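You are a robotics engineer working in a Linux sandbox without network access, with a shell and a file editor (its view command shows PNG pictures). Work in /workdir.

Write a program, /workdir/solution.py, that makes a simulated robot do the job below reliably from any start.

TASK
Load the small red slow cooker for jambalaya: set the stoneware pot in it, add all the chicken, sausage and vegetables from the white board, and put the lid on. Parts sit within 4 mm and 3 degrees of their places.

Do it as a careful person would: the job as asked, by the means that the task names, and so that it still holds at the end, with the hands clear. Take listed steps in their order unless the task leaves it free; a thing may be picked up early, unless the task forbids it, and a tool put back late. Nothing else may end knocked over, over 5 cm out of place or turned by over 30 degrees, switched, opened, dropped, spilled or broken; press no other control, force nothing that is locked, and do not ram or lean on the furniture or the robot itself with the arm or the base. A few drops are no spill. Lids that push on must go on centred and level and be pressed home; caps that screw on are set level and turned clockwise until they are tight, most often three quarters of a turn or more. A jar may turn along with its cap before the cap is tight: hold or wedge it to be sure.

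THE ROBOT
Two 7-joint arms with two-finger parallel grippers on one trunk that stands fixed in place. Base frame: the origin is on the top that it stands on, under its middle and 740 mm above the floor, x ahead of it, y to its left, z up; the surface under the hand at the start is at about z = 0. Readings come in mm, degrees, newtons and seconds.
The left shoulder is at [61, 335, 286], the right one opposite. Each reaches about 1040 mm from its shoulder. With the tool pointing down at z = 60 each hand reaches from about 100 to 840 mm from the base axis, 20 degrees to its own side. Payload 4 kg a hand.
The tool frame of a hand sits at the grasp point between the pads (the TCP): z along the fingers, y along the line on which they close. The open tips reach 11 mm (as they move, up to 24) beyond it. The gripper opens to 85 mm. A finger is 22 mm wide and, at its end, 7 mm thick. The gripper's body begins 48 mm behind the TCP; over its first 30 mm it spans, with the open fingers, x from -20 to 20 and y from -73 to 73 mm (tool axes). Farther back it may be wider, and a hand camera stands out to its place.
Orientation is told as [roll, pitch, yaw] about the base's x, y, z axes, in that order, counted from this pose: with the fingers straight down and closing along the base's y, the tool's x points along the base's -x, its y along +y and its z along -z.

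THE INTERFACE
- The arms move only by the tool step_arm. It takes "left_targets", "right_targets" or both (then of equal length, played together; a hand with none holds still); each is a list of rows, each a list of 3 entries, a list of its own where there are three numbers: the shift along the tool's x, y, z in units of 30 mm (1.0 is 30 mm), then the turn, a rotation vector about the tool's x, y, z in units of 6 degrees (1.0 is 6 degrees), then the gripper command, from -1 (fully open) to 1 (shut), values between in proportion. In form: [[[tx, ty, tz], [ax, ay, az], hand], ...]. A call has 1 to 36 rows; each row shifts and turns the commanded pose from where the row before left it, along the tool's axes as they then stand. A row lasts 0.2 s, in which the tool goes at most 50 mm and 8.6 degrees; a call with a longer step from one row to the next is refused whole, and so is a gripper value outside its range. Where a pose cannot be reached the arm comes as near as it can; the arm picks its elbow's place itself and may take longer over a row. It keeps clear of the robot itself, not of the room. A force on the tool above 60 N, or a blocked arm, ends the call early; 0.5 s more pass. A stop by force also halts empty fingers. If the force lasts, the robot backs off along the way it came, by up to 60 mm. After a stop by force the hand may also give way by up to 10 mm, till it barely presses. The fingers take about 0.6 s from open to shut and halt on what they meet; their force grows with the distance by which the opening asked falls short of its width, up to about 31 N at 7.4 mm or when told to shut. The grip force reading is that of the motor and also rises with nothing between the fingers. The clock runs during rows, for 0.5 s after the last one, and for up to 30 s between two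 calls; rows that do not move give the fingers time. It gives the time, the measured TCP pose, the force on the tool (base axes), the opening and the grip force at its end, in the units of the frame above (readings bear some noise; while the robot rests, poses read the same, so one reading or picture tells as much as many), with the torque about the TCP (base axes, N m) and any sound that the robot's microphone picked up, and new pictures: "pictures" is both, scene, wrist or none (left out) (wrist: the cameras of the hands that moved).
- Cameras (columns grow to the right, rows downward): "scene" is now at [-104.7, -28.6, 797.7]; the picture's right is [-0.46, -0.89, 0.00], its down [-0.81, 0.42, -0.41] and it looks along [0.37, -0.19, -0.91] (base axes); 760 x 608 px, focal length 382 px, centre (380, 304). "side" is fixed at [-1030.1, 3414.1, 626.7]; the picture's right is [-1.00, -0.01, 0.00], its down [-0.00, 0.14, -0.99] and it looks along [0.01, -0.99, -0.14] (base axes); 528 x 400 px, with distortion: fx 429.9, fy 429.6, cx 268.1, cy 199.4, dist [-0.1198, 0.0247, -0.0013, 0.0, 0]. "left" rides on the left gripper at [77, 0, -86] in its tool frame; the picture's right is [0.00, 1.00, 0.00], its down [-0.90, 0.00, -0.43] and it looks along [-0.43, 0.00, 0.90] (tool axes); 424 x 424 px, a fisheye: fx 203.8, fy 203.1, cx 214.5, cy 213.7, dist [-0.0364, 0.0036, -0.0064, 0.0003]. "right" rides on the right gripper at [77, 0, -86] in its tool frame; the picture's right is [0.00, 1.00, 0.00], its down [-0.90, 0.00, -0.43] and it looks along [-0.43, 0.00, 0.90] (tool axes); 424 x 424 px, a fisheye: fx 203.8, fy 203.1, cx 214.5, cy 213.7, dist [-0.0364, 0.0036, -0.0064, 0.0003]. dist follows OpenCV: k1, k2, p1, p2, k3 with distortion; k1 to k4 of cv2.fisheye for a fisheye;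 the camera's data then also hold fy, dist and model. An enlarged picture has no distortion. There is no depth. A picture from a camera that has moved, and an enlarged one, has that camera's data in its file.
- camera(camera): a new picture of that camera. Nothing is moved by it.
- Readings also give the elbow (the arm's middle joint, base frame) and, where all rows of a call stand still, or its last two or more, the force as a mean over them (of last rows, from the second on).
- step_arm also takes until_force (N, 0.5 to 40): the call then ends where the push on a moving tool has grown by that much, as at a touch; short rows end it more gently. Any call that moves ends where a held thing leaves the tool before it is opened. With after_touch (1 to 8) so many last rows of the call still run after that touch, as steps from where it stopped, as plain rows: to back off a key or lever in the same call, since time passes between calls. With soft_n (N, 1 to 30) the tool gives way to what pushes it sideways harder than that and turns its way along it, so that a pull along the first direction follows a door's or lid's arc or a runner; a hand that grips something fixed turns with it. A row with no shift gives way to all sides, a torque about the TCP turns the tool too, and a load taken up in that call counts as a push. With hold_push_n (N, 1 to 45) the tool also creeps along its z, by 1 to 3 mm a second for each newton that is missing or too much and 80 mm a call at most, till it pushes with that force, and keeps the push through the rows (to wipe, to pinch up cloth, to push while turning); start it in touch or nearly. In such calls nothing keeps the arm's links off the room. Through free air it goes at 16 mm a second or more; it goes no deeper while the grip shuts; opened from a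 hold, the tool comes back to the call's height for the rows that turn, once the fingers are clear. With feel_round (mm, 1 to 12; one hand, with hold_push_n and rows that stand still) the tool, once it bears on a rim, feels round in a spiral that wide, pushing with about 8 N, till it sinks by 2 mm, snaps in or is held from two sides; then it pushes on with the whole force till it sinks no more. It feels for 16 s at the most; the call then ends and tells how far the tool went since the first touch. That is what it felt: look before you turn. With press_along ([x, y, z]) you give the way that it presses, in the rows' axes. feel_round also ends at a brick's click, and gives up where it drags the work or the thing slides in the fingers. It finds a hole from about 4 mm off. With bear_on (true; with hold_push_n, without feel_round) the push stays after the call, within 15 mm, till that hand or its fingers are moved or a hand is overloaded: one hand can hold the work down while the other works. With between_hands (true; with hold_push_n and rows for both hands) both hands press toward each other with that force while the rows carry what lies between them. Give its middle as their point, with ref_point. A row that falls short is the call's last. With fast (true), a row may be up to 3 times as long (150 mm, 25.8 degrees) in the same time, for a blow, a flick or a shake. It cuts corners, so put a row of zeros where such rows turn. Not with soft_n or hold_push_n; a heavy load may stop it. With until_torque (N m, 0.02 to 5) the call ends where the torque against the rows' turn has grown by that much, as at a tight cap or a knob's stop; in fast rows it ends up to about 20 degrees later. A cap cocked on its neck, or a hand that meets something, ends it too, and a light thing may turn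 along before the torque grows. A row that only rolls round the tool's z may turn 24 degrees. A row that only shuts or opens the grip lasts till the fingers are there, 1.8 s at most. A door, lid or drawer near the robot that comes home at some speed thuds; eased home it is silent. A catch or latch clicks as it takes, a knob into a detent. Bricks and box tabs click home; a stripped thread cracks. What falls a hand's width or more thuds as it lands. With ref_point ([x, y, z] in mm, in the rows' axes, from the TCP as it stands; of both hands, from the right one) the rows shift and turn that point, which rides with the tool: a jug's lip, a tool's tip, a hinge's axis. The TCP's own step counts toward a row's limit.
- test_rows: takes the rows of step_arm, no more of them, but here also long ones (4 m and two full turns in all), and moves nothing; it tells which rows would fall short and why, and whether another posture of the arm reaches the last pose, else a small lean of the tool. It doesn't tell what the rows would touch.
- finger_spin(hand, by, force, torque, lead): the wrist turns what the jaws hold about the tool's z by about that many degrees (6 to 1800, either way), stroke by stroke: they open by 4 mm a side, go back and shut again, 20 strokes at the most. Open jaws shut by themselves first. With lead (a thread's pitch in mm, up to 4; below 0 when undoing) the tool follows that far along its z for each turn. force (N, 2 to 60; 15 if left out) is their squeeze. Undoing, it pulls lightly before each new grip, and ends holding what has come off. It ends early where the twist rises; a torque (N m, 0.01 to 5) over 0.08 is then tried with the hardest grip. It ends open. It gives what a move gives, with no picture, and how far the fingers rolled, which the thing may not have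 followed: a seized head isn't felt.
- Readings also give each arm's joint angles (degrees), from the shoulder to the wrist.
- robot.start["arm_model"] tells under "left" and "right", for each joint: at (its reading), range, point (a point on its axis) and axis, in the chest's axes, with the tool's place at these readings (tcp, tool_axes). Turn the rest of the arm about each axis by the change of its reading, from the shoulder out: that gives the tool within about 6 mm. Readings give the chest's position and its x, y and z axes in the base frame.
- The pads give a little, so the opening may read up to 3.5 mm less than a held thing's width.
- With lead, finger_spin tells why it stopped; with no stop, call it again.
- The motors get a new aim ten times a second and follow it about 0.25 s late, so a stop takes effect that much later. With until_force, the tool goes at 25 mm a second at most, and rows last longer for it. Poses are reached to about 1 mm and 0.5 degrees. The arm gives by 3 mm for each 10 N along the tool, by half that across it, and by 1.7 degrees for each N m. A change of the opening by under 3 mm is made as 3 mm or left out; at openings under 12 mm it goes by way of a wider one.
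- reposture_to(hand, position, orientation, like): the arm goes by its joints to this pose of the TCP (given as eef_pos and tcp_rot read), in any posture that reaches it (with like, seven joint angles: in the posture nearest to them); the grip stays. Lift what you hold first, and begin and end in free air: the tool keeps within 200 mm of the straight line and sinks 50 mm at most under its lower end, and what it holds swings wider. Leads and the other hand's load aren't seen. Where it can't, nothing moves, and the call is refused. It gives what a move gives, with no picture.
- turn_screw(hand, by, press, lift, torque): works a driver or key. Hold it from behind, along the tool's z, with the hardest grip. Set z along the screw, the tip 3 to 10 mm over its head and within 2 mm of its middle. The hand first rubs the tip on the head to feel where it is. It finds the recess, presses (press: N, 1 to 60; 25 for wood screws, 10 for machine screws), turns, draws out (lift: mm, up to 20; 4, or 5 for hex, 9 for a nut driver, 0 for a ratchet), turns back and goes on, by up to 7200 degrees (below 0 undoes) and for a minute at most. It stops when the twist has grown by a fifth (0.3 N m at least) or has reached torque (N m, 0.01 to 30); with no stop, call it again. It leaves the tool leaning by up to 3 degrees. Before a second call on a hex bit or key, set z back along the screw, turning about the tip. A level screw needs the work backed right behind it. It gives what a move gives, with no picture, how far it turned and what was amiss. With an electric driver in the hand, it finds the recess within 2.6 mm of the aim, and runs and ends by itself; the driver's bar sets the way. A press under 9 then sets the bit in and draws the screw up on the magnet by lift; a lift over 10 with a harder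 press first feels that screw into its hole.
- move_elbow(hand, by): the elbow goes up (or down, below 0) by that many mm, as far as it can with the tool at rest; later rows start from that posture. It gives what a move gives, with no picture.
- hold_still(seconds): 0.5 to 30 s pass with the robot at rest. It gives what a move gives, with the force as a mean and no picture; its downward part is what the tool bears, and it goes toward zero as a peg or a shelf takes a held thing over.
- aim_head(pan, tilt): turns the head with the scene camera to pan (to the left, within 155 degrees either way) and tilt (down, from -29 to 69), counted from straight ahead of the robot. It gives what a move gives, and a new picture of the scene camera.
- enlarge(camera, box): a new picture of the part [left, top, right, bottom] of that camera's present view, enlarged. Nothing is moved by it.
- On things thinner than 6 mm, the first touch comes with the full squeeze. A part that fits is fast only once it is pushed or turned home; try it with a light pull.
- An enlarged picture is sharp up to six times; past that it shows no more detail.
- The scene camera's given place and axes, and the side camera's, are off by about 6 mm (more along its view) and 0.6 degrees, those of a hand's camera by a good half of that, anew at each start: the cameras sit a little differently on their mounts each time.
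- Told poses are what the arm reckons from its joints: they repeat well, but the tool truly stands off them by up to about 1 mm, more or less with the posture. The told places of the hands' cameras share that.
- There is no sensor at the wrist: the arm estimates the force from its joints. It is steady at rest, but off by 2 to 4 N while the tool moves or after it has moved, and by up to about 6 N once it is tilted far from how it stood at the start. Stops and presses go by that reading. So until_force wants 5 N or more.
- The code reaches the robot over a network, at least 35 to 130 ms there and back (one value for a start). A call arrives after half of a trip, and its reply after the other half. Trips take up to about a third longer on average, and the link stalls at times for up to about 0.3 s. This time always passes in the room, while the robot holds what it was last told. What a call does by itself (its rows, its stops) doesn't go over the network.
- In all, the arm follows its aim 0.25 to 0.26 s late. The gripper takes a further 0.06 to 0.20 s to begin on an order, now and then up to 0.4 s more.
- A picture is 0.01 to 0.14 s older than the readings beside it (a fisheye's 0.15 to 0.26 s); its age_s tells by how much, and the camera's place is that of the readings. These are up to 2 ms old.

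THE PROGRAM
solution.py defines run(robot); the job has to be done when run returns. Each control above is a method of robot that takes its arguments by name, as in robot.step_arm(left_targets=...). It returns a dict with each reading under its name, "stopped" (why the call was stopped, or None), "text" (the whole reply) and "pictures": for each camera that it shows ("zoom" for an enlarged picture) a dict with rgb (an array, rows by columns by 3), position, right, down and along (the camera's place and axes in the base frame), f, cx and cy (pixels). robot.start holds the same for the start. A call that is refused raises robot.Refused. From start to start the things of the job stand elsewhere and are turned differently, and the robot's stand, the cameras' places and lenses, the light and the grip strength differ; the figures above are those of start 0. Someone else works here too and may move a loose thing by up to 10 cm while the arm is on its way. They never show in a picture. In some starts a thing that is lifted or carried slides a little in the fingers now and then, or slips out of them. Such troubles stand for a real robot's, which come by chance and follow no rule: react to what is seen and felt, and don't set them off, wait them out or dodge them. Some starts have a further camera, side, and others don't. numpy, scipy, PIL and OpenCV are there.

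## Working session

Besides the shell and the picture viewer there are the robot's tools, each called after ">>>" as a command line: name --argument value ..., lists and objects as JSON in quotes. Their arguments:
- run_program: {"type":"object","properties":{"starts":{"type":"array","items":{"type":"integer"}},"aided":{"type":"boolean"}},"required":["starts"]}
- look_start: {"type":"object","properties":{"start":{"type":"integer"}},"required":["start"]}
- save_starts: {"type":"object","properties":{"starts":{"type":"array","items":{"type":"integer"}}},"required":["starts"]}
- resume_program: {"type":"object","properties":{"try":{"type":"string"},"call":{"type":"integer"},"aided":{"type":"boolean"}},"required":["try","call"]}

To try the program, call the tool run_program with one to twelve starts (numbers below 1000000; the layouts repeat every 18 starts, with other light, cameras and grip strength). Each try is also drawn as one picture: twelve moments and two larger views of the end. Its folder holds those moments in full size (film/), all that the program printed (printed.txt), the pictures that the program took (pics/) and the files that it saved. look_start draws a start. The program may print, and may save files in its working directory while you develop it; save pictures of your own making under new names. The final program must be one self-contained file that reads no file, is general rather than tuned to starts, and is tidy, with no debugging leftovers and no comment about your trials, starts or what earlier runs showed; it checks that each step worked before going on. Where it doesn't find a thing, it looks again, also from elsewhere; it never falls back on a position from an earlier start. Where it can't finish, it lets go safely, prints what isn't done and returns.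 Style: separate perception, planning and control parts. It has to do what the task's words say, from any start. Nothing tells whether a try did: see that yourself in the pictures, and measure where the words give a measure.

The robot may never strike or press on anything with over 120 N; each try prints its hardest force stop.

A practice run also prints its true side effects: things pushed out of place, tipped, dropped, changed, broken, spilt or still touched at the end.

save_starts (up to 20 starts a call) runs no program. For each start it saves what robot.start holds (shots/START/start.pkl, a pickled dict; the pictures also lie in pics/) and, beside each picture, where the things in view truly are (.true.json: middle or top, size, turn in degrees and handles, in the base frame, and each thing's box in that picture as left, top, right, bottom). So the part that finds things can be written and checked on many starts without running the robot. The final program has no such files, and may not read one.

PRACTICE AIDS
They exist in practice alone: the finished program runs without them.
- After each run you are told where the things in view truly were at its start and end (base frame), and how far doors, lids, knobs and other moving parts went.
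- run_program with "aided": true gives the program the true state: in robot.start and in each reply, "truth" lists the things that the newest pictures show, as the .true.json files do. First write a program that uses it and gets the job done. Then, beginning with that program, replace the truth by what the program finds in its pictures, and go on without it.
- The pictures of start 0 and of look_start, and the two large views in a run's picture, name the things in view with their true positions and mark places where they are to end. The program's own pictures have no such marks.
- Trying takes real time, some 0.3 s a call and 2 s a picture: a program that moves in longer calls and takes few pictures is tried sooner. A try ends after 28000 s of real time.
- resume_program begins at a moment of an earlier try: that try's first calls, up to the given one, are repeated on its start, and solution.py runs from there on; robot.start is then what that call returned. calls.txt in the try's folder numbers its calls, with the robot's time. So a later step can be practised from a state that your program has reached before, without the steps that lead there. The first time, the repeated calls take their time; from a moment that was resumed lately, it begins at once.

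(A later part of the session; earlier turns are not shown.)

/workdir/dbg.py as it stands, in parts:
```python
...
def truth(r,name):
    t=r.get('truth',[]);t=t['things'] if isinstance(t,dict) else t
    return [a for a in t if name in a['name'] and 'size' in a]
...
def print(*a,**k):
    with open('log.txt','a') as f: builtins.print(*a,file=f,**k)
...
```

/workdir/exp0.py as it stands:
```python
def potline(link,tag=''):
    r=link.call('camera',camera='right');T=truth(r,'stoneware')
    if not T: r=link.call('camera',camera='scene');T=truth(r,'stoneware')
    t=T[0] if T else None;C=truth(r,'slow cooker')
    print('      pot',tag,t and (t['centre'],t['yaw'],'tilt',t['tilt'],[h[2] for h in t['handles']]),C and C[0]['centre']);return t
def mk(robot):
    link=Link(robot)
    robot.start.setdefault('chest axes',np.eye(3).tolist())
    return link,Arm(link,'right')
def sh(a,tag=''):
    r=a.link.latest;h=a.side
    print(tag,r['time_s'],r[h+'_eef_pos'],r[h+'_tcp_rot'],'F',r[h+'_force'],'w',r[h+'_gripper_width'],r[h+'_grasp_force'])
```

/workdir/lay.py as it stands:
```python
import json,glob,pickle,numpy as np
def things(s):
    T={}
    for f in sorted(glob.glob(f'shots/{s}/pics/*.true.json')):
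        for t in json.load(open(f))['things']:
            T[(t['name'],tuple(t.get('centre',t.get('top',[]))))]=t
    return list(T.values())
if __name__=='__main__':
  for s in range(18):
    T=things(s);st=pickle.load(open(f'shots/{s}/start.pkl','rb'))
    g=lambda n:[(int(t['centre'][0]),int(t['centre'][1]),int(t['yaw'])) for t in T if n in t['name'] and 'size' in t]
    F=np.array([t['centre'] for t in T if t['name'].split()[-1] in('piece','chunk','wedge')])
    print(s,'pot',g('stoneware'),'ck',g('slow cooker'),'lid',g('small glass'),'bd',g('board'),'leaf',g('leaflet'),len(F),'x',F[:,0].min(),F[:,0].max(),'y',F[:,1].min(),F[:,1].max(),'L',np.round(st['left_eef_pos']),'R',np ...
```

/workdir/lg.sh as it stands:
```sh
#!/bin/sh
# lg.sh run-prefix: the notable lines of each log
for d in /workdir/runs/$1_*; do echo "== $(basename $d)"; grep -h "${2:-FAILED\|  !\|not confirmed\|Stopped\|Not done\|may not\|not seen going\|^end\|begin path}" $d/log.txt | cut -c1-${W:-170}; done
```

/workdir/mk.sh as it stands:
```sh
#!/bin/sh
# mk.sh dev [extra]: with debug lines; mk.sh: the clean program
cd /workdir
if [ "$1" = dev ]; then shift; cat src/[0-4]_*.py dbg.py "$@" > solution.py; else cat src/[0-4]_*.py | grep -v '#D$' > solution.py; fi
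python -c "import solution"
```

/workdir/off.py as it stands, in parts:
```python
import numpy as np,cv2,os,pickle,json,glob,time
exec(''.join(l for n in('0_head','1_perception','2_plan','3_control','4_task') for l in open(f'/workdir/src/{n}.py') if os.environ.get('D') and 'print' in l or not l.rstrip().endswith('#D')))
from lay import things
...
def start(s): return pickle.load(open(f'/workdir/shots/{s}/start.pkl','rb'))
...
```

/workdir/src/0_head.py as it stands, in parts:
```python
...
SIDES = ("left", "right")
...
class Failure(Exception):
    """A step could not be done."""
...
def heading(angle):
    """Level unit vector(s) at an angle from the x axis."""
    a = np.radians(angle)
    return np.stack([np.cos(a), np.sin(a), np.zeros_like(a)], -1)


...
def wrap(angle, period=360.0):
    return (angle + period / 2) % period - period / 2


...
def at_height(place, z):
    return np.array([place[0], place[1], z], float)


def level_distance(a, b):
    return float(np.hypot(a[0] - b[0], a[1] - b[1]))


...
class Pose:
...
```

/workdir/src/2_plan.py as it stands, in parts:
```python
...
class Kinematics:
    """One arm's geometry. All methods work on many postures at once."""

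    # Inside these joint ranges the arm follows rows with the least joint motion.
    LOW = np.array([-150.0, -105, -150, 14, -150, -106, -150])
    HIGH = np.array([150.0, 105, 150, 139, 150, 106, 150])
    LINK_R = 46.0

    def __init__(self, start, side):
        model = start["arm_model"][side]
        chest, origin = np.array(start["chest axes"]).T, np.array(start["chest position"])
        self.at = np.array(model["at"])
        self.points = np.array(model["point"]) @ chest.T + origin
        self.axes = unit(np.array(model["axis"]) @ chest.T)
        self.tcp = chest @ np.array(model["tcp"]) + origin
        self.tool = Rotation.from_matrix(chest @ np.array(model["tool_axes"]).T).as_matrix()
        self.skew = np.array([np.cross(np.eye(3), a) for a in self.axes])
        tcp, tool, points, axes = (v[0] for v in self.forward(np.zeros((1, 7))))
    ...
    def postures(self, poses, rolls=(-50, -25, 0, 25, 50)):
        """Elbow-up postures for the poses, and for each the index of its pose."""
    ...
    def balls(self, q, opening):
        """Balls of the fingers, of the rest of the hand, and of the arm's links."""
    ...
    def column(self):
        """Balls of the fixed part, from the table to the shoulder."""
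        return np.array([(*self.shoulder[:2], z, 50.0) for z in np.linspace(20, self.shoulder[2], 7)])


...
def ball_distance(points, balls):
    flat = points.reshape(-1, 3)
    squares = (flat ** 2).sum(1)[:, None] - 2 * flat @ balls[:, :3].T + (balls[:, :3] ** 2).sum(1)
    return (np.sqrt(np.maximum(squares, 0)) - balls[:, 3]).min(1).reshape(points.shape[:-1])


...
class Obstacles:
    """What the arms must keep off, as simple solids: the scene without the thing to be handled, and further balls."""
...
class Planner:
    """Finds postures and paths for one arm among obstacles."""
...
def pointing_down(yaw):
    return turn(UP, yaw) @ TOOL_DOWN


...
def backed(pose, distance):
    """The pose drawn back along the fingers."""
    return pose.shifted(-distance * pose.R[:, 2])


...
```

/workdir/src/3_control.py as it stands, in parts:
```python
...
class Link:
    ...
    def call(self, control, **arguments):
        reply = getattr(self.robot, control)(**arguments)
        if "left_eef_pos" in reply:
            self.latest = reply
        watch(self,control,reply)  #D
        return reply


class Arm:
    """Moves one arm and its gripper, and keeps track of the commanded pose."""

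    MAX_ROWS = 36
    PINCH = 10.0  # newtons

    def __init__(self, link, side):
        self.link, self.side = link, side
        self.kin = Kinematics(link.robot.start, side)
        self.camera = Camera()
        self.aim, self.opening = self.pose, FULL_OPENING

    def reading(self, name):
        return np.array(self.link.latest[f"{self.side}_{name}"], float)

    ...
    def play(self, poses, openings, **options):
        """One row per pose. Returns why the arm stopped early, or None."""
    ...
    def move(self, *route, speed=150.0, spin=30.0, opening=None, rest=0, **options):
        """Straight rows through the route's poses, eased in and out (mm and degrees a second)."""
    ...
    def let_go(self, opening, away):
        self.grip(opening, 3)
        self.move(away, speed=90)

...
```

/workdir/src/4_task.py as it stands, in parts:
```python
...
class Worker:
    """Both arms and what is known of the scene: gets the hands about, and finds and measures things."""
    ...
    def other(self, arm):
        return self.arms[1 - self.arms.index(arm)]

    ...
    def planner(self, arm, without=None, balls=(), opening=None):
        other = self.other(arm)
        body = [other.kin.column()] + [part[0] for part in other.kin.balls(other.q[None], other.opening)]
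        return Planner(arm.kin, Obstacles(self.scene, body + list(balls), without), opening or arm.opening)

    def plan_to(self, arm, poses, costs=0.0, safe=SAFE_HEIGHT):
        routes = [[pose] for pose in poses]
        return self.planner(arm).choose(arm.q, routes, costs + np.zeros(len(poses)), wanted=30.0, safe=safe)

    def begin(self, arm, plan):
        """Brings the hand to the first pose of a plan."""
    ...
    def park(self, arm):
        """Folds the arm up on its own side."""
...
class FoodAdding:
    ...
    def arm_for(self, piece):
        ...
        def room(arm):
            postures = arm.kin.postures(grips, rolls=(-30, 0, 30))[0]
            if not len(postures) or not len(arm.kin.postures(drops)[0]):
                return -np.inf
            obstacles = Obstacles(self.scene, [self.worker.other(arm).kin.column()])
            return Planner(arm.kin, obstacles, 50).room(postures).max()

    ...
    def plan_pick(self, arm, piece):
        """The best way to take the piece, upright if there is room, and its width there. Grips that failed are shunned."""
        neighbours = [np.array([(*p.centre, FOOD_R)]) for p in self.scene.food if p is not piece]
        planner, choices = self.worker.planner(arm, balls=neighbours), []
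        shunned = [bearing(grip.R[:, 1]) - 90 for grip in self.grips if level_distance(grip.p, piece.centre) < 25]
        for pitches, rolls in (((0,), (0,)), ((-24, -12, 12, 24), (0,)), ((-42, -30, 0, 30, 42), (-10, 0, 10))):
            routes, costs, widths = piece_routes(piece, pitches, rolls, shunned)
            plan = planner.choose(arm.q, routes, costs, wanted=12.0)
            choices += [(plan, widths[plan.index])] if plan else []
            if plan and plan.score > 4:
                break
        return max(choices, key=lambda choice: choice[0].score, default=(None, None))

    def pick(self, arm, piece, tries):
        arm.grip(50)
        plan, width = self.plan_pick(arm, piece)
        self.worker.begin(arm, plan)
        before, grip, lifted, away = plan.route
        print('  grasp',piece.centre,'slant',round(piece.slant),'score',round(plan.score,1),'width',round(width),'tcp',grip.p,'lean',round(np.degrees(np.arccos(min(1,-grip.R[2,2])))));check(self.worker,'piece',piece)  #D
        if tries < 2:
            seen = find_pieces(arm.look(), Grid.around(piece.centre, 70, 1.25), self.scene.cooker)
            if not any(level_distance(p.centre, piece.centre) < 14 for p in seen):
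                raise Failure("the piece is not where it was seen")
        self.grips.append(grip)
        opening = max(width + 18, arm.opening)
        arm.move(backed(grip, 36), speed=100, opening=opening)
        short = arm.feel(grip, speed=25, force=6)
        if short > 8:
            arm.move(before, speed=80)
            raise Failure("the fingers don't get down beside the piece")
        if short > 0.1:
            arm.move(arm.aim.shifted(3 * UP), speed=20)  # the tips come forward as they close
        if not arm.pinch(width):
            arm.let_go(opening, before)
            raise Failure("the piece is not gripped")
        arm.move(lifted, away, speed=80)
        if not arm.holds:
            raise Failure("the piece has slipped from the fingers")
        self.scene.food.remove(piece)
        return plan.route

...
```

```bash
cd /workdir && grep -B12 -A5 "not confirmed" runs/024_start4/log.txt | grep -v "  pinch" | cut -c1-260; echo; grep -B3 -A4 "not confirmed" runs/024_start8/log.txt | cut -c1-200;  grep -A1 SURVEY runs/024_start8/log.txt | cut -c1-330 | head -4; grep -h "^piece.*left" runs/024_start*/log.txt; grep -A1 SURVEY runs/024_start9/log.txt | cut -c1-100
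```

```text
   steady 23.5 27.5 14.7
  stands (0.4, array([-1.5,  0.4, 92.5]), 108.4)
  feel 0.0 None [-0.6  0.3 -0.7]
  drop [-25.  -43.3  56.9] score 20.7 contents 228 w 27.5 13.6
piece pepper [179.7 -63.7  15. ] right tries 0 t 406.1
  grasp [178.  -67.3  15. ] slant 2 score 10.5 width 28 tcp [178.  -67.5  26.4] lean 0
  piece [178.  -67.3  15. ] None TRUE bell pepper piece err [0.  0.7] z [0.0, 18.0] yaw -2.0 tilt 0
  feel 0.0 None [-0.3  0.1 -0.5]
FAILED piece the piece is not gripped
piece pepper [178.  -67.3  15. ] right tries 1 t 443.4
  not confirmed None
piece pepper [127.9   9.6  15. ] right tries 0 t 450.4
  grasp [126.8  13.2  15. ] slant 1 score 9.0 width 29 tcp [129.5  12.8  28.1] lean 12
  piece [126.8  13.2  15. ] None TRUE bell pepper piece err [-0.2  0.2] z [0.0, 18.0] yaw -2.0 tilt 0
  feel 0.0 None [ 0.4  0.1 -1.1]

  pot [ 346.7 -291.7   36. ] 88.8 TRUE black stoneware pot err [-1.3 -0.7] z [36.0, 132.0] yaw -91.0 tilt 0 yawerr -0.2
align 1.1 -1.2
piece chicken [ 467.5 -284.3   15. ] right tries 0 t 128.2
  not confirmed None
piece chicken [ 135.4 -129.    15. ] right tries 0 t 132.3
  grasp [ 137.1 -130.4   15. ] slant 1 score 7.9 width 26 tcp [ 142.4 -130.9   28.8] lean 24
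  piece [ 137.1 -130.4   15. ] None TRUE chicken piece err [ 0.1 -0.4] z [0.0, 25.0] yaw 5.0 tilt 0
  feel 0.0 None [0.3 0.1 0.1]
SURVEY t 49.9 (750.0, -750.0) leaf [array([545., -20., 545., 400.]), array([ 500., -689.,  530., -271.])] ('cooker', array([ 345.9, -289. ,   -0. ])) ('pot', array([ 218. , -572.2,    0. ])) ('lid', array([ 570. , -148.3,    0. ]))
    12 celery(356,85) celery(142,133) chicken(468,-284) chicken(460,17) chicken(135,-129) onion(138,-191) pepper(122,-55) sausage(195,-250) sausage(349,27) sausage(210,54) tomato(388,-57) tomato(455,96)
--
SURVEY t 698.1 (760.0, -750.0) leaf [array([550., -20., 550., 400.]), array([ 500., -694.,  530., -276.])] ('cooker', array([ 346.6, -290.6,   -0. ])) ('pot', array([ 346.7, -291.7,   36. ])) ('lid', array([ 570. , -148.3,    0. ]))
piece celery [ 168.4 -257.4   15. ] left tries 0 t 492.8
piece tomato [130.3 200.3  15. ] left tries 4 t 698.2
piece sausage [ 195.2 -249.7   15. ] left tries 0 t 208.9
SURVEY t 55.1 (750.0, -645.0) leaf [array([550.,  80., 550., 500.]), array([ 540., -620.,  540., -20
    11 celery(250,-17) celery(480,174) chicken(269,162) chicken(172,261) onion(155,-48) pepper(152,3
--
SURVEY t 408.3 (765.0, -650.0) leaf [array([550.,  80., 550., 500.]), array([ 540., -625.,  540., -2
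    7 celery(250,-17) celery(485,178) onion(152,-55) pepper(153,36) sausage(365,4) tomato(505,86) to
--
SURVEY t 766.4 (765.0, -650.0) leaf [array([550.,  80., 550., 500.]), array([ 540., -625.,  540., -2
    0
```

```bash
cd /workdir && grep "begin path 0 score 10\|arm would meet" runs/024_start4/log.txt | sed 's/.*row [0-9]*: //; s/.*out of reach r//' | cut -c1-200; cat > t5.py <<'E'
from off import *
import re
st=start(4);K={h:Kinematics(st,h) for h in SIDES};kl,kr=K['left'],K['right']
P=kl.postures([Pose(at_height(kl.shoulder+290*heading(a),330),pointing_down(a+180)) for a in (90,60,30)])[0]
for l in open('runs/024_start4/log.txt'):
    if 'out of reach r' in l:
        q=np.array([float(x) for x in l.split('q [')[1].strip(']\n').split()])
        parts=kr.balls(q[None],50)
        print([np.round((ball_distance(p[0,:,:3],kl.column())-p[0,:,3]).min()) for p in parts],
          [[int((ball_distance(p[0,:,:3],np.vstack([b[0] for b in kl.balls(ql[None],85)]))-p[0,:,3]).min()) for p in parts] for ql in P[[0,2,4]]])
E
python t5.py
```

```text
the arm would meet the other arm; short by 5.0 mm and 2.0 degrees)
 674.5 [132.9, 196.2, 194.9] [0.1, 0.1, -87.9] err [0. 0.] F [-0.2, 1.3, -2.1] M [-0.32, -0.07, -0.08] w 50.0 q [ 69  37 -22  78  15  68  -1]
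the arm would meet the other arm; short by 17.0 mm and 0.0 degrees)
 682.6 [131.3, 201.0, 170.2] [-0.1, -0.2, -97.3] err [0. 0.] F [0.9, -2.0, -0.7] M [0.13, 0.11, 0.06] w 50.0 q [ 71  39 -20  79  14  65 -10]
the arm would meet the other arm; short by 17.0 mm and 0.0 degrees)
 689.4 [130.5, 201.4, 170.2] [-0.1, 0.0, -97.7] err [0. 0.] F [0.4, 0.1, -1.9] M [-0.15, 0.1, 0.07] w 50.0 q [ 71  39 -20  79  14  64 -11]
the arm would meet the other arm; short by 15.0 mm and 0.0 degrees)
 698.2 [130.5, 200.0, 167.6] [0.0, 0.0, -97.2] err [0. 0.] F [-0.1, -0.8, -0.3] M [0.04, -0.02, 0.05] w 50.0 q [ 71  39 -20  79  14  64 -10]
[np.float64(84.0), np.float64(27.0), np.float64(84.0)] [[133, 22, 42], [137, 27, 48], [140, 32, 58]]
[np.float64(72.0), np.float64(21.0), np.float64(64.0)] [[143, 16, 33], [146, 22, 39], [149, 26, 49]]
[np.float64(67.0), np.float64(19.0), np.float64(62.0)] [[140, 14, 33], [143, 20, 39], [145, 24, 49]]
[np.float64(67.0), np.float64(19.0), np.float64(62.0)] [[140, 14, 33], [143, 19, 39], [145, 23, 49]]
```

```bash
cd /workdir && cat > ed.py <<'E'
def sub(f,a,b):
    p='/workdir/src/'+f;s=open(p).read();assert s.count(a)==1,(f,a,s.count(a));open(p,'w').write(s.replace(a,b))
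H,P,L,C,T='0_head.py','1_perception.py','2_plan.py','3_control.py','4_task.py'
E
python - <<'E'
from ed import *
sub(C,'PINCH = 10.0','PINCH = 8.0')
sub(L,'''    LINK_R = 46.0
''','''    LINK_R = 46.0
    # Space that the robot keeps between its two arms, as an addition to a ball.
    GUARD = np.array([0.0, 0.0, 0.0, 24.0])
''')
sub(T,'''        body = [other.kin.column()] + [part[0] for part in other.kin.balls(other.q[None], other.opening)]
        return Planner(arm.kin, Obstacles(self.scene, body + list(balls), without), opening or arm.opening)
''','''        body = np.vstack([other.kin.column()] + [part[0] for part in other.kin.balls(other.q[None], other.opening)])
        obstacles = Obstacles(self.scene, [body + Kinematics.GUARD, *balls], without)
        return Planner(arm.kin, obstacles, opening or arm.opening)
''')
sub(T,'[self.worker.other(arm).kin.column()])','[self.worker.other(arm).kin.column() + Kinematics.GUARD])')
sub(T,'''        self.grips.append(grip)
''','')
sub(T,'''        plan, width = self.plan_pick(arm, piece)
        self.worker.begin(arm, plan)
        before, grip, lifted, away = plan.route
''','''        plan, width = self.plan_pick(arm, piece)
        before, grip, lifted, away = plan.route
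        self.grips.append(grip)
        self.worker.begin(arm, plan)
''')
sub(T,'''        return max(choices, key=lambda choice: choice[0].score, default=(None, None))
''','''        if not choices:
            raise Failure("there is no free way to the piece")
        return max(choices, key=lambda choice: choice[0].score)
''')
E
./mk.sh dev
```

```text
(no output)
```

>>> run_program --starts '[11,12,13,14,15,1,3]' --aided true

```text
start 11: the program ran to its end; ended at 1324 s after 769 calls; force stops 0; side effects: none; picture: runs/025_start11/film.png
truly, at the start (base frame, mm): small red slow cooker middle [301.0, -284.0, 59.0], turned -88.0 degrees; black stoneware pot middle [320.0, -592.0, 48.0], turned 9.0 degrees; chicken piece middle [177.0, -20.0, 20.0], turned -36.0 degrees; chicken piece middle [91.0, -160.0, 12.0], turned 8.0 degrees; tomato chunk middle [284.0, 2.0, 18.0], turned -97.0 degrees; tomato chunk middle [78.0, 105.0, 10.0], turned 113.0 degrees; celery piece middle [179.0, 107.0, 17.0], turned -8.0 degrees; celery piece middle [403.0, 116.0, 9.0], turned -156.0 degrees; bell pepper piece middle [240.0, 115.0, 17.0], turned -38.0 degrees; onion wedge middle [225.0, 51.0, 18.0], turned 173.0 degrees; sausage piece middle [3.0, 93.0, 12.0], turned 44.0 degrees; sausage piece middle [96.0, -36.0, 12.0], turned 49.0 degrees; sausage piece middle [425.0, 22.0, 12.0], turned 144.0 degrees; small glass lid middle [523.0, -157.0, 26.0], turned -90.0 degrees; jambalaya leaflet middle [584.0, -493.0, 133.0], turned -92.0 degrees; shrimp platter leaflet middle [592.0, 185.0, 133.0], turned -90.0 degrees
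truly, at the end (base frame, mm): small red slow cooker middle [301.0, -283.0, 59.0], turned -88.0 degrees; black stoneware pot middle [293.0, -282.0, 84.0], turned -87.0 degrees; chicken piece middle [306.0, -258.0, 54.0], turned -118.0 degrees; chicken piece middle [351.0, -282.0, 54.0], turned 0.0 degrees; tomato chunk middle [322.0, -281.0, 69.0], turned 178.0 degrees; tomato chunk middle [328.0, -246.0, 80.0], turned 30.0 degrees; celery piece middle [275.0, -325.0, 51.0], turned 97.0 degrees; celery piece middle [278.0, -226.0, 51.0], turned 68.0 degrees; onion wedge middle [273.0, -283.0, 52.0], turned 122.0 degrees; sausage piece middle [326.0, -227.0, 54.0], turned 9.0 degrees; sausage piece middle [322.0, -333.0, 54.0], turned -9.0 degrees; sausage piece middle [306.0, -301.0, 54.0], turned 58.0 degrees; small glass lid middle [294.0, -282.0, 150.0], turned -90.0 degrees; blue shrimp platter middle [318.0, 580.0, 12.0], turned -90.0 degrees; cooked shrimp middle [219.0, 375.0, 16.0], turned -20.0 degrees; small cooker dial middle [172.0, -288.0, 49.0], turned to 0.0 degrees (shut 0.0, open 180.0)
truly, parts that move: small cooker dial turns from 0 (shut) to 180 (open) degrees: 0 at the start, 0 to 0 on the way, 0 at the end

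start 12: the program ran to its end; ended at 725 s after 436 calls; force stops 0; side effects: none; picture: runs/025_start12/film.png
truly, at the start (base frame, mm): small red slow cooker middle [340.0, -136.0, 59.0], turned -93.0 degrees; black stoneware pot middle [293.0, -460.0, 48.0], turned -38.0 degrees; chicken piece middle [284.0, 243.0, 20.0], turned -39.0 degrees; chicken piece middle [478.0, 161.0, 12.0], turned 15.0 degrees; tomato chunk middle [488.0, 233.0, 10.0], turned -109.0 degrees; tomato chunk middle [367.0, 180.0, 18.0], turned 11.0 degrees; celery piece middle [266.0, 45.0, 17.0], turned 9.0 degrees; celery piece middle [134.0, 98.0, 9.0], turned -76.0 degrees; bell pepper piece middle [133.0, 228.0, 9.0], turned 15.0 degrees; onion wedge middle [54.0, 68.0, 10.0], turned 17.0 degrees; sausage piece middle [237.0, 177.0, 20.0], turned 59.0 degrees; sausage piece middle [115.0, -116.0, 12.0], turned 99.0 degrees; sausage piece middle [316.0, 90.0, 20.0], turned 98.0 degrees; small glass lid middle [537.0, -8.0, 26.0], turned -85.0 degrees; white cutting board middle [306.0, 148.0, 4.0], turned -90.0 degrees; small cooker dial middle [211.0, -129.0, 49.0], turned to 0.0 degrees (shut 0.0, open 180.0)
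truly, at the end (base frame, mm): small red slow cooker middle [340.0, -136.0, 59.0], turned -93.0 degrees; black stoneware pot middle [334.0, -136.0, 84.0], turned 88.0 degrees; chicken piece middle [356.0, -179.0, 54.0], turned -60.0 degrees; chicken piece middle [307.0, -91.0, 54.0], turned -63.0 degrees; tomato chunk middle [335.0, -157.0, 69.0], turned 176.0 degrees; tomato chunk middle [400.0, -136.0, 57.0], turned -174.0 degrees; celery piece middle [282.0, -136.0, 51.0], turned 1.0 degrees; celery piece middle [309.0, -180.0, 72.0], turned -30.0 degrees; bell pepper piece middle [334.0, -115.0, 54.0], turned -65.0 degrees; onion wedge middle [308.0, -187.0, 52.0], turned -147.0 degrees; sausage piece middle [358.0, -94.0, 54.0], turned 113.0 degrees; sausage piece middle [312.0, -137.0, 54.0], turned 34.0 degrees; sausage piece middle [358.0, -136.0, 54.0], turned 76.0 degrees; small glass lid middle [332.0, -137.0, 150.0], turned -85.0 degrees; cooked shrimp middle [269.0, 525.0, 16.0], turned -20.0 degrees; jambalaya leaflet middle [620.0, -367.0, 133.0], turned -91.0 degrees
truly, parts that move: small cooker dial turns from 0 (shut) to 180 (open) degrees: 0 at the start, 0 to 0 on the way, 0 at the end

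start 13: the program ran to its end; ended at 864 s after 535 calls; force stops 0; side effects: none; picture: runs/025_start13/film.png
truly, at the start (base frame, mm): small red slow cooker middle [310.0, -291.0, 59.0], turned -84.0 degrees; black stoneware pot middle [387.0, -570.0, 48.0], turned 2.0 degrees; chicken piece middle [325.0, 147.0, 12.0], turned 179.0 degrees; chicken piece middle [81.0, -46.0, 12.0], turned 12.0 degrees; tomato chunk middle [129.0, 9.0, 10.0], turned 155.0 degrees; tomato chunk middle [414.0, 18.0, 14.0], turned -142.0 degrees; celery piece middle [100.0, -163.0, 9.0], turned -38.0 degrees; celery piece middle [353.0, -39.0, 17.0], turned 81.0 degrees; bell pepper piece middle [336.0, -92.0, 17.0], turned 75.0 degrees; onion wedge middle [411.0, -42.0, 15.0], turned -152.0 degrees; sausage piece middle [298.0, 83.0, 20.0], turned 105.0 degrees; sausage piece middle [85.0, 93.0, 12.0], turned -178.0 degrees; sausage piece middle [476.0, -6.0, 12.0], turned -52.0 degrees; small glass lid middle [582.0, -147.0, 26.0], turned 93.0 degrees; jambalaya leaflet middle [643.0, -478.0, 133.0], turned -89.0 degrees; small cooker dial middle [182.0, -304.0, 49.0], turned to 0.0 degrees (shut 0.0, open 180.0)
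truly, at the end (base frame, mm): small red slow cooker middle [310.0, -291.0, 59.0], turned -84.0 degrees; black stoneware pot middle [301.0, -292.0, 84.0], turned -84.0 degrees; chicken piece middle [352.0, -292.0, 54.0], turned 90.0 degrees; chicken piece middle [321.0, -255.0, 54.0], turned -120.0 degrees; tomato chunk middle [297.0, -285.0, 57.0], turned 82.0 degrees; tomato chunk middle [300.0, -228.0, 56.0], turned -128.0 degrees; celery piece middle [331.0, -340.0, 74.0], turned -141.0 degrees; celery piece middle [275.0, -261.0, 53.0], turned 68.0 degrees; onion wedge middle [327.0, -284.0, 60.0], turned -150.0 degrees; sausage piece middle [321.0, -352.0, 56.0], turned -150.0 degrees; sausage piece middle [314.0, -313.0, 54.0], turned -90.0 degrees; small glass lid middle [302.0, -291.0, 150.0], turned 93.0 degrees; blue shrimp platter middle [368.0, 580.0, 12.0], turned -90.0 degrees; cooked shrimp middle [269.0, 375.0, 16.0], turned -20.0 degrees; small cooker dial middle [182.0, -304.0, 49.0], turned to 0.0 degrees (shut 0.0, open 180.0); cooked shrimp middle [360.0, 375.0, 16.0], turned -30.0 degrees
truly, parts that move: small cooker dial turns from 0 (shut) to 180 (open) degrees: 0 at the start, 0 to 0 on the way, 0 at the end

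start 14: the program ran to its end; ended at 826 s after 500 calls; force stops 0; side effects: jam tomato broken; jam celery broken; picture: runs/025_start14/film.png
truly, at the start (base frame, mm): small red slow cooker middle [351.0, -252.0, 59.0], turned -90.0 degrees; black stoneware pot middle [372.0, -535.0, 48.0], turned -10.0 degrees; chicken piece middle [272.0, 180.0, 18.0], turned 81.0 degrees; chicken piece middle [394.0, 28.0, 20.0], turned -76.0 degrees; tomato chunk middle [492.0, 76.0, 10.0], turned -117.0 degrees; tomato chunk middle [453.0, 135.0, 10.0], turned 8.0 degrees; celery piece middle [464.0, 189.0, 9.0], turned 45.0 degrees; celery piece middle [263.0, 81.0, 17.0], turned -60.0 degrees; bell pepper piece middle [106.0, 45.0, 9.0], turned -7.0 degrees; onion wedge middle [141.0, 198.0, 10.0], turned -101.0 degrees; sausage piece middle [216.0, 145.0, 20.0], turned 168.0 degrees; sausage piece middle [329.0, -23.0, 20.0], turned 23.0 degrees; sausage piece middle [175.0, -206.0, 12.0], turned 47.0 degrees; small glass lid middle [576.0, -102.0, 26.0], turned -99.0 degrees; small cooker dial middle [222.0, -251.0, 49.0], turned to 0.0 degrees (shut 0.0, open 180.0); shrimp platter leaflet middle [642.0, 235.0, 133.0], turned -90.0 degrees
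truly, at the end (base frame, mm): small red slow cooker middle [351.0, -252.0, 59.0], turned -90.0 degrees; black stoneware pot middle [343.0, -251.0, 84.0], turned -89.0 degrees; chicken piece middle [357.0, -217.0, 54.0], turned 61.0 degrees; chicken piece middle [319.0, -207.0, 54.0], turned -59.0 degrees; tomato chunk middle [356.0, -273.0, 76.0], turned -179.0 degrees; tomato chunk middle [327.0, -243.0, 57.0], turned 109.0 degrees; celery piece middle [292.0, -251.0, 69.0], turned 0.0 degrees; celery piece middle [399.0, -248.0, 59.0], turned 176.0 degrees; onion wedge middle [314.0, -292.0, 52.0], turned -86.0 degrees; sausage piece middle [368.0, -291.0, 54.0], turned 88.0 degrees; sausage piece middle [367.0, -249.0, 54.0], turned -6.0 degrees; sausage piece middle [333.0, -268.0, 54.0], turned -9.0 degrees; small glass lid middle [344.0, -249.0, 150.0], turned -99.0 degrees; cooked shrimp middle [269.0, 425.0, 16.0], turned -20.0 degrees; blue shrimp platter middle [368.0, 630.0, 12.0], turned -90.0 degrees; small cooker dial middle [222.0, -251.0, 49.0], turned to 0.0 degrees (shut 0.0, open 180.0)
truly, parts that move: small cooker dial turns from 0 (shut) to 180 (open) degrees: 0 at the start, 0 to 0 on the way, 0 at the end

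start 15: the program ran to its end; ended at 945 s after 546 calls; force stops 0; side effects: none; picture: runs/025_start15/film.png
truly, at the start (base frame, mm): small red slow cooker middle [356.0, -190.0, 59.0], turned -90.0 degrees; black stoneware pot middle [343.0, -520.0, 48.0], turned 151.0 degrees; chicken piece middle [306.0, 68.0, 20.0], turned -7.0 degrees; chicken piece middle [282.0, 244.0, 12.0], turned 34.0 degrees; tomato chunk middle [414.0, 221.0, 10.0], turned -88.0 degrees; tomato chunk middle [476.0, 121.0, 10.0], turned 101.0 degrees; celery piece middle [411.0, 105.0, 14.0], turned 100.0 degrees; celery piece middle [123.0, -57.0, 9.0], turned -4.0 degrees; bell pepper piece middle [205.0, 270.0, 13.0], turned -85.0 degrees; onion wedge middle [237.0, 80.0, 18.0], turned 134.0 degrees; sausage piece middle [88.0, 103.0, 12.0], turned -58.0 degrees; sausage piece middle [490.0, 193.0, 12.0], turned 28.0 degrees; sausage piece middle [145.0, 97.0, 12.0], turned 123.0 degrees; small glass lid middle [528.0, -25.0, 26.0], turned -90.0 degrees; shrimp platter leaflet middle [642.0, 285.0, 133.0], turned -90.0 degrees; cooked shrimp middle [449.0, 309.0, 16.0], turned -5.0 degrees
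truly, at the end (base frame, mm): small red slow cooker middle [356.0, -190.0, 59.0], turned -90.0 degrees; black stoneware pot middle [349.0, -189.0, 84.0], turned 90.0 degrees; chicken piece middle [327.0, -143.0, 54.0], turned -62.0 degrees; chicken piece middle [322.0, -236.0, 54.0], turned 9.0 degrees; tomato chunk middle [377.0, -190.0, 76.0], turned -117.0 degrees; celery piece middle [339.0, -175.0, 75.0], turned 29.0 degrees; celery piece middle [377.0, -237.0, 60.0], turned -61.0 degrees; bell pepper piece middle [336.0, -214.0, 75.0], turned 180.0 degrees; onion wedge middle [398.0, -186.0, 52.0], turned -25.0 degrees; sausage piece middle [361.0, -209.0, 54.0], turned -144.0 degrees; sausage piece middle [323.0, -190.0, 54.0], turned -49.0 degrees; sausage piece middle [361.0, -168.0, 54.0], turned 34.0 degrees; small glass lid middle [351.0, -189.0, 150.0], turned -90.0 degrees; cooked shrimp middle [269.0, 475.0, 16.0], turned -20.0 degrees; small cooker dial middle [227.0, -190.0, 49.0], turned to 0.0 degrees (shut 0.0, open 180.0); cooked shrimp middle [268.0, 392.0, 16.0], turned 20.0 degrees
truly, parts that move: small cooker dial turns from 0 (shut) to 180 (open) degrees: 0 at the start, 0 to 0 on the way, 0 at the end

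start 1: the program ran to its end; ended at 856 s after 522 calls; force stops 0; side effects: none; picture: runs/025_start1/film.png
truly, at the start (base frame, mm): small red slow cooker middle [356.0, -140.0, 59.0], turned -90.0 degrees; black stoneware pot middle [320.0, -481.0, 48.0], turned -138.0 degrees; chicken piece middle [358.0, 97.0, 20.0], turned 115.0 degrees; chicken piece middle [262.0, 32.0, 20.0], turned 78.0 degrees; tomato chunk middle [469.0, 212.0, 10.0], turned -81.0 degrees; tomato chunk middle [372.0, 170.0, 18.0], turned -26.0 degrees; celery piece middle [269.0, 108.0, 17.0], turned 108.0 degrees; celery piece middle [315.0, 300.0, 14.0], turned 143.0 degrees; bell pepper piece middle [144.0, 157.0, 9.0], turned -33.0 degrees; onion wedge middle [138.0, 90.0, 10.0], turned -171.0 degrees; sausage piece middle [159.0, 9.0, 12.0], turned 48.0 degrees; sausage piece middle [177.0, -172.0, 12.0], turned 61.0 degrees; sausage piece middle [102.0, 229.0, 12.0], turned -134.0 degrees; small glass lid middle [567.0, 5.0, 26.0], turned -99.0 degrees; small cooker dial middle [227.0, -140.0, 49.0], turned to 0.0 degrees (shut 0.0, open 180.0); jambalaya leaflet middle [634.0, -331.0, 133.0], turned -90.0 degrees
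truly, at the end (base frame, mm): small red slow cooker middle [356.0, -140.0, 59.0], turned -90.0 degrees; black stoneware pot middle [349.0, -140.0, 84.0], turned -90.0 degrees; chicken piece middle [326.0, -140.0, 54.0], turned 180.0 degrees; chicken piece middle [374.0, -97.0, 54.0], turned 61.0 degrees; tomato chunk middle [326.0, -122.0, 80.0], turned -83.0 degrees; tomato chunk middle [374.0, -183.0, 73.0], turned -61.0 degrees; celery piece middle [352.0, -116.0, 60.0], turned 49.0 degrees; celery piece middle [349.0, -168.0, 56.0], turned 96.0 degrees; bell pepper piece middle [400.0, -144.0, 51.0], turned -175.0 degrees; sausage piece middle [324.0, -97.0, 54.0], turned 36.0 degrees; sausage piece middle [369.0, -143.0, 54.0], turned 113.0 degrees; sausage piece middle [326.0, -173.0, 54.0], turned 17.0 degrees; small glass lid middle [350.0, -141.0, 150.0], turned -98.0 degrees; cooked shrimp middle [268.0, 525.0, 16.0], turned -20.0 degrees; cooked shrimp middle [266.0, 443.0, 16.0], turned 20.0 degrees; jambalaya leaflet middle [634.0, -331.0, 133.0], turned -90.0 degrees
truly, parts that move: small cooker dial turns from 0 (shut) to 180 (open) degrees: 0 at the start, 0 to 0 on the way, 0 at the end

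start 3: the program ran to its end; ended at 882 s after 537 calls; force stops 0; side effects: none; picture: runs/025_start3/film.png
truly, at the start (base frame, mm): small red slow cooker middle [264.0, -250.0, 59.0], turned -86.0 degrees; black stoneware pot middle [265.0, -552.0, 48.0], turned -100.0 degrees; chicken piece middle [198.0, -63.0, 20.0], turned 152.0 degrees; chicken piece middle [334.0, 127.0, 20.0], turned -157.0 degrees; tomato chunk middle [274.0, 4.0, 18.0], turned 18.0 degrees; tomato chunk middle [423.0, 145.0, 10.0], turned -81.0 degrees; celery piece middle [187.0, 5.0, 17.0], turned 144.0 degrees; celery piece middle [252.0, 197.0, 13.0], turned -108.0 degrees; bell pepper piece middle [433.0, 85.0, 9.0], turned 118.0 degrees; onion wedge middle [44.0, -142.0, 10.0], turned 40.0 degrees; sausage piece middle [108.0, 53.0, 12.0], turned -92.0 degrees; sausage piece middle [343.0, 18.0, 20.0], turned 120.0 degrees; sausage piece middle [317.0, 183.0, 17.0], turned 116.0 degrees; small glass lid middle [509.0, -95.0, 26.0], turned -81.0 degrees; jambalaya leaflet middle [579.0, -447.0, 133.0], turned -85.0 degrees; white cutting board middle [256.0, 48.0, 4.0], turned -90.0 degrees
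truly, at the end (base frame, mm): small red slow cooker middle [264.0, -250.0, 59.0], turned -86.0 degrees; black stoneware pot middle [255.0, -253.0, 84.0], turned -86.0 degrees; chicken piece middle [283.0, -211.0, 54.0], turned -120.0 degrees; tomato chunk middle [247.0, -277.0, 76.0], turned -60.0 degrees; sausage piece middle [288.0, -252.0, 54.0], turned -59.0 degrees; small glass lid middle [257.0, -251.0, 150.0], turned -80.0 degrees; cooked shrimp middle [219.0, 425.0, 16.0], turned -20.0 degrees; blue shrimp platter middle [318.0, 630.0, 12.0], turned -90.0 degrees; small cooker dial middle [135.0, -258.0, 49.0], turned to 0.0 degrees (shut 0.0, open 180.0); cooked shrimp middle [218.0, 342.0, 16.0], turned 20.0 degrees
truly, parts that move: small cooker dial turns from 0 (shut) to 180 (open) degrees: 0 at the start, 0 to 0 on the way, 0 at the end
```

```bash
cd /workdir; W=150 ./lg.sh 025 | grep -v "held thing left\|^end\|begin path" | cut -c1-150 | uniq -c; grep -A40 "^piece celery" runs/025_start14/log.txt | grep -v "stands\|feel 0.0\|TRUE" | cut -c1-130 | head -60
```

```text
      1 == 025_start1
      1 FAILED put_in the pot is not where it was seen
      1 FAILED piece the piece has slipped from the fingers
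      1 == 025_start11
      1 FAILED piece the piece has slipped from the fingers
      1   not confirmed None
      9 FAILED piece there is no free way for the arm
      1 1 piece(s) of the recipe were not seen going in, and none is left on the table.
      1 == 025_start12
      1   not confirmed None
      1 == 025_start13
      1 FAILED piece the piece is not gripped
      1   not confirmed None
      2 FAILED piece there is no free way for the arm
      1 == 025_start14
      1 == 025_start15
      1 FAILED piece the piece has slipped from the fingers
      1   not confirmed None
      1     ! 189 step_arm heard: thud
      1 == 025_start3
      1 FAILED put_on the lid's knob is not gripped
piece celery [259.1  80.8  15. ] right tries 0 t 549.1
  grasp [261.1  80.4  15. ] slant 2 score 10.3 width 29 tcp [261.1  80.5  34.4] lean 0
   pinch 26.7 26.9 0.5
   pinch 25.2 25.2 6.8
   pinch 23.7 25.2 5.3
    ! 344 step_arm stopped in row 2 (right hand): the held thing left the tool; the commanded pose is now the measured one
   pinch 22.2 25.2 10.0
   steady 22.2 25.2 11.5
  drop [50.   0.  64.4] score 18.5 contents 247 w 25.2 11.3
piece celery [464.7 193.2  15. ] right tries 0 t 593.8
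  grasp [463.6 189.   15. ] slant 2 score 10.7 width 30 tcp [463.3 189.3  26.4] lean 0
    ! 372 step_arm stopped in row 3 (right hand): the held thing left the tool; the commanded pose is now the measured one
    ! 373 step_arm stopped in row 3 (right hand): the held thing left the tool; the commanded pose is now the measured one
   pinch 21.6 22.4 1.8
   pinch 20.1 21.9 4.9
   pinch 18.6 21.6 14.3
   steady 18.6 21.6 14.3
  feel 1.0 stopped in row 6 (right hand): the force on the tool changed by as muc [3.  3.  3.4]
  drop [-50.   0.  57.] score 16.4 contents 281 w 18.4 3.4
piece tomato [489.5  78.5  15. ] right tries 0 t 648.3
  grasp [490.3  74.8  15. ] slant 3 score 10.5 width 32 tcp [490.2  74.5  26.4] lean 0
   pinch 30.0 30.8 1.4
    ! 402 step_arm stopped in row 3 (right hand): the held thing left the tool; the commanded pose is now the measured one
   pinch 27.0 26.9 0.8
   pinch 25.5 25.7 6.4
   pinch 24.0 25.7 6.9
   pinch 22.5 25.2 11.2
   steady 22.5 25.2 10.5
  drop [ 12.5 -21.7  75.4] score 15.5 contents 312 w 25.2 11.1
piece tomato [452.8 132.3  15. ] right tries 0 t 693.3
  grasp [452.1 133.5  15. ] slant 1 score 11.0 width 30 tcp [452.1 133.5  26.4] lean 0
   pinch 26.0 26.9 1.1
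   pinch 24.5 26.0 3.8
   pinch 23.0 25.7 9.5
   steady 23.0 25.7 9.5
  drop [-12.5  21.7  77. ] score 14.5 contents 367 w 25.2 9.3
SURVEY t 784.6 (765.0, -700.0) leaf [array([550.,  35., 550., 455.]), array([ 550., -655.,  550., -235.])] ('cooker', array([ 341.
    0
  pot circle (0.85, array([ 342.3, -251.3,  128.5]), 108.3)
```

```bash
cd /workdir && sed -n '325,470p' runs/025_start14/calls.txt | awk '{printf "%s:%s%s ", $1,int($2),($4=="step_arm"?"":substr($4,1,3))}'; echo; grep "pot grip" runs/025_start*/log.txt runs/024_start*/log.txt | cut -c1-42; cat > solution.py <<'E'
def run(robot):
    print(robot.start['right_gripper_width'],robot.start['right_grasp_force'],robot.start['right_eef_pos'])
E
```

```text
325:547 326:549 327:552 328:554hol 329:554cam 330:555 331:558 332:559hol 333:559cam 334:560 335:563 336:564 337:566 338:567 339:569 340:570 341:572 342:574 343:575 344:576 345:577 346:579 347:584 348:585hol 349:585cam 350:587 351:588 352:590 353:591 354:593 355:597 356:598hol 357:598cam 358:600 359:603 360:604hol 361:604cam 362:605 363:608 364:609 365:611 366:612 367:614 368:615 369:617 370:619 371:620 372:622 373:624 374:625 375:627 376:628 377:630 378:634 379:635hol 380:635cam 381:638rep 382:641rep 383:642 384:644 385:646 386:648 387:651 388:652hol 389:652cam 390:654 391:657 392:658hol 393:658cam 394:659 395:662 396:663 397:664 398:666 399:667 400:668 401:670 402:671 403:673 404:674 405:676 406:678 407:678 408:681 409:684 410:685hol 411:685cam 412:686 413:688 414:690 415:691 416:693 417:697 418:698hol 419:698cam 420:699 421:702 422:703hol 423:703cam 424:704 425:707 426:708 427:710 428:711 429:713 430:714 431:716 432:717 433:719 434:720 435:721 436:723 437:727 438:728hol 439:728cam 440:730 441:731 442:733 443:734 444:736 445:740 446:743 447:744hol 448:744cam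 449:747 450:748hol 451:748cam 452:751 453:752hol 454:752cam 455:755 456:756hol 457:757cam 458:761 459:765 460:767hol 461:767cam 462:769 463:770hol 464:770cam 465:772 466:773hol 467:773cam 468:776 469:777hol 470:777cam 
runs/025_start1/log.txt:pot grip 35.4 r 18
runs/025_start11/log.txt:pot grip 23.1 r 9
runs/025_start12/log.txt:pot grip 23.6 r 9
runs/025_start13/log.txt:pot grip 28.0 r 9
runs/025_start14/log.txt:pot grip 37.8 r 9
runs/025_start15/log.txt:pot grip 33.4 r 1
runs/025_start3/log.txt:pot grip 33.6 r 89
runs/024_start10/log.txt:pot grip 35.3 r 9
runs/024_start4/log.txt:pot grip 33.3 r 89
runs/024_start8/log.txt:pot grip 32.5 r 84
runs/024_start9/log.txt:pot grip 20.9 r 91
```

>>> resume_program --try "025_start14" --call 380

```text
start 14: the program ran to its end; ended at 636 s after 0 calls; force stops 0; side effects: jam celery broken; jam celery is still touched; picture: runs/026_start14/film.png
truly, at the start (base frame, mm): small red slow cooker middle [351.0, -252.0, 59.0], turned -90.0 degrees; black stoneware pot middle [372.0, -535.0, 48.0], turned -10.0 degrees; chicken piece middle [272.0, 180.0, 18.0], turned 81.0 degrees; chicken piece middle [394.0, 28.0, 20.0], turned -76.0 degrees; tomato chunk middle [492.0, 76.0, 10.0], turned -117.0 degrees; tomato chunk middle [453.0, 135.0, 10.0], turned 8.0 degrees; celery piece middle [464.0, 189.0, 9.0], turned 45.0 degrees; celery piece middle [263.0, 81.0, 17.0], turned -60.0 degrees; bell pepper piece middle [106.0, 45.0, 9.0], turned -7.0 degrees; onion wedge middle [141.0, 198.0, 10.0], turned -101.0 degrees; sausage piece middle [216.0, 145.0, 20.0], turned 168.0 degrees; sausage piece middle [329.0, -23.0, 20.0], turned 23.0 degrees; sausage piece middle [175.0, -206.0, 12.0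], turned 47.0 degrees; small glass lid middle [576.0, -102.0, 26.0], turned -99.0 degrees; small cooker dial middle [222.0, -251.0, 49.0], turned to 0.0 degrees (shut 0.0, open 180.0); shrimp platter leaflet middle [642.0, 235.0, 133.0], turned -90.0 degrees
truly, at the end (base frame, mm): small red slow cooker middle [351.0, -252.0, 59.0], turned -90.0 degrees; black stoneware pot middle [343.0, -251.0, 84.0], turned -89.0 degrees; chicken piece middle [357.0, -218.0, 54.0], turned 61.0 degrees; chicken piece middle [319.0, -207.0, 54.0], turned -59.0 degrees; tomato chunk middle [492.0, 76.0, 10.0], turned -117.0 degrees; tomato chunk middle [453.0, 135.0, 10.0], turned 8.0 degrees; celery piece middle [342.0, -249.0, 204.0], turned -60.0 degrees; celery piece middle [399.0, -248.0, 59.0], turned 175.0 degrees; bell pepper piece middle [293.0, -251.0, 51.0], turned 0.0 degrees; onion wedge middle [314.0, -292.0, 52.0], turned -86.0 degrees; sausage piece middle [368.0, -291.0, 54.0], turned 88.0 degrees; sausage piece middle [367.0, -249.0, 54.0], turned -6.0 degrees; sausage piece middle [333.0, -266.0, 54.0], turned -13.0 degrees; small glass lid middle [576.0, -102.0, 26.0], turned -99.0 degrees; small cooker dial middle [222.0, -251.0, 49.0], turned to 0.0 degrees (shut 0.0, open 180.0); white cutting board middle [306.0, 48.0, 4.0], turned -90.0 degrees
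truly, parts that move: small cooker dial turns from 0 (shut) to 180 (open) degrees: 0 at the start, 0 to 0 on the way, 0 at the end
21.6 14.4 [342.8, -250.6, 225.3]
```

>>> resume_program --try "025_start14" --call 411

```text
start 14: the program ran to its end; ended at 684 s after 0 calls; force stops 0; side effects: jam celery broken; picture: runs/027_start14/film.png
truly, at the start (base frame, mm): small red slow cooker middle [351.0, -252.0, 59.0], turned -90.0 degrees; black stoneware pot middle [372.0, -535.0, 48.0], turned -10.0 degrees; chicken piece middle [272.0, 180.0, 18.0], turned 81.0 degrees; chicken piece middle [394.0, 28.0, 20.0], turned -76.0 degrees; tomato chunk middle [492.0, 76.0, 10.0], turned -117.0 degrees; tomato chunk middle [453.0, 135.0, 10.0], turned 8.0 degrees; celery piece middle [464.0, 189.0, 9.0], turned 45.0 degrees; celery piece middle [263.0, 81.0, 17.0], turned -60.0 degrees; bell pepper piece middle [106.0, 45.0, 9.0], turned -7.0 degrees; onion wedge middle [141.0, 198.0, 10.0], turned -101.0 degrees; sausage piece middle [216.0, 145.0, 20.0], turned 168.0 degrees; sausage piece middle [329.0, -23.0, 20.0], turned 23.0 degrees; sausage piece middle [175.0, -206.0, 12.0], turned 47.0 degrees; small glass lid middle [576.0, -102.0, 26.0], turned -99.0 degrees; small cooker dial middle [222.0, -251.0, 49.0], turned to 0.0 degrees (shut 0.0, open 180.0); shrimp platter leaflet middle [642.0, 235.0, 133.0], turned -90.0 degrees
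truly, at the end (base frame, mm): small red slow cooker middle [351.0, -252.0, 59.0], turned -90.0 degrees; black stoneware pot middle [343.0, -251.0, 84.0], turned -89.0 degrees; chicken piece middle [357.0, -217.0, 54.0], turned 61.0 degrees; chicken piece middle [319.0, -207.0, 54.0], turned -59.0 degrees; tomato chunk middle [492.0, 76.0, 10.0], turned -117.0 degrees; tomato chunk middle [453.0, 135.0, 10.0], turned 8.0 degrees; celery piece middle [329.0, -237.0, 53.0], turned -11.0 degrees; celery piece middle [399.0, -248.0, 59.0], turned 175.0 degrees; bell pepper piece middle [293.0, -251.0, 51.0], turned 0.0 degrees; onion wedge middle [314.0, -292.0, 52.0], turned -86.0 degrees; sausage piece middle [368.0, -291.0, 54.0], turned 88.0 degrees; sausage piece middle [367.0, -249.0, 54.0], turned -6.0 degrees; sausage piece middle [333.0, -267.0, 54.0], turned -13.0 degrees; small glass lid middle [576.0, -102.0, 26.0], turned -99.0 degrees; small cooker dial middle [222.0, -251.0, 49.0], turned to 0.0 degrees (shut 0.0, open 180.0); jambalaya leaflet middle [642.0, -440.0, 133.0], turned -90.0 degrees
truly, parts that move: small cooker dial turns from 0 (shut) to 180 (open) degrees: 0 at the start, 0 to 0 on the way, 0 at the end
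22.4 0.0 [357.5, -267.8, 234.3]
```

```bash
cd /workdir && cat > exp.py <<'E'
def run(robot):
    w=Worker(robot);link=w.link;a=w.arms[1];w.park(w.arms[0])
    for name,p,yaw in (('tomato',(492,76),-117),('tomato',(453,135),8),('celery',(464,189),45)):
        p=np.array([*p,0.]);y=wrap(yaw+(90 if name=='celery' else 0),180)
        top=Pose(at_height(p,200),pointing_down(y));g=Pose(at_height(p,26.4),top.R)
        w.begin(a,w.plan_to(a,[top,Pose(top.p,pointing_down(y+180))]));g=Pose(g.p,a.aim.R)
        a.move(backed(g,40),g,speed=80,opening=50)
        last=None
        for o in np.arange(36,14,-1.5):
            a.play([a.aim]*3,[o+4.7,o,o]);f=a.reading('grasp_force')
            if f>3:
                r=link.call('camera',camera='right');T=min(truth(r,name),key=lambda t:level_distance(t['centre'],p),default=None)
                s=T and {k:v for k,v in T.items() if k not in('box','handles','centre','name')}
                print(name,o,a.width,f,s if s!=last else '');last=s
        a.let_go(50,backed(g,170))
E
./mk.sh dev exp0.py exp.py
```

```text
(no output)
```

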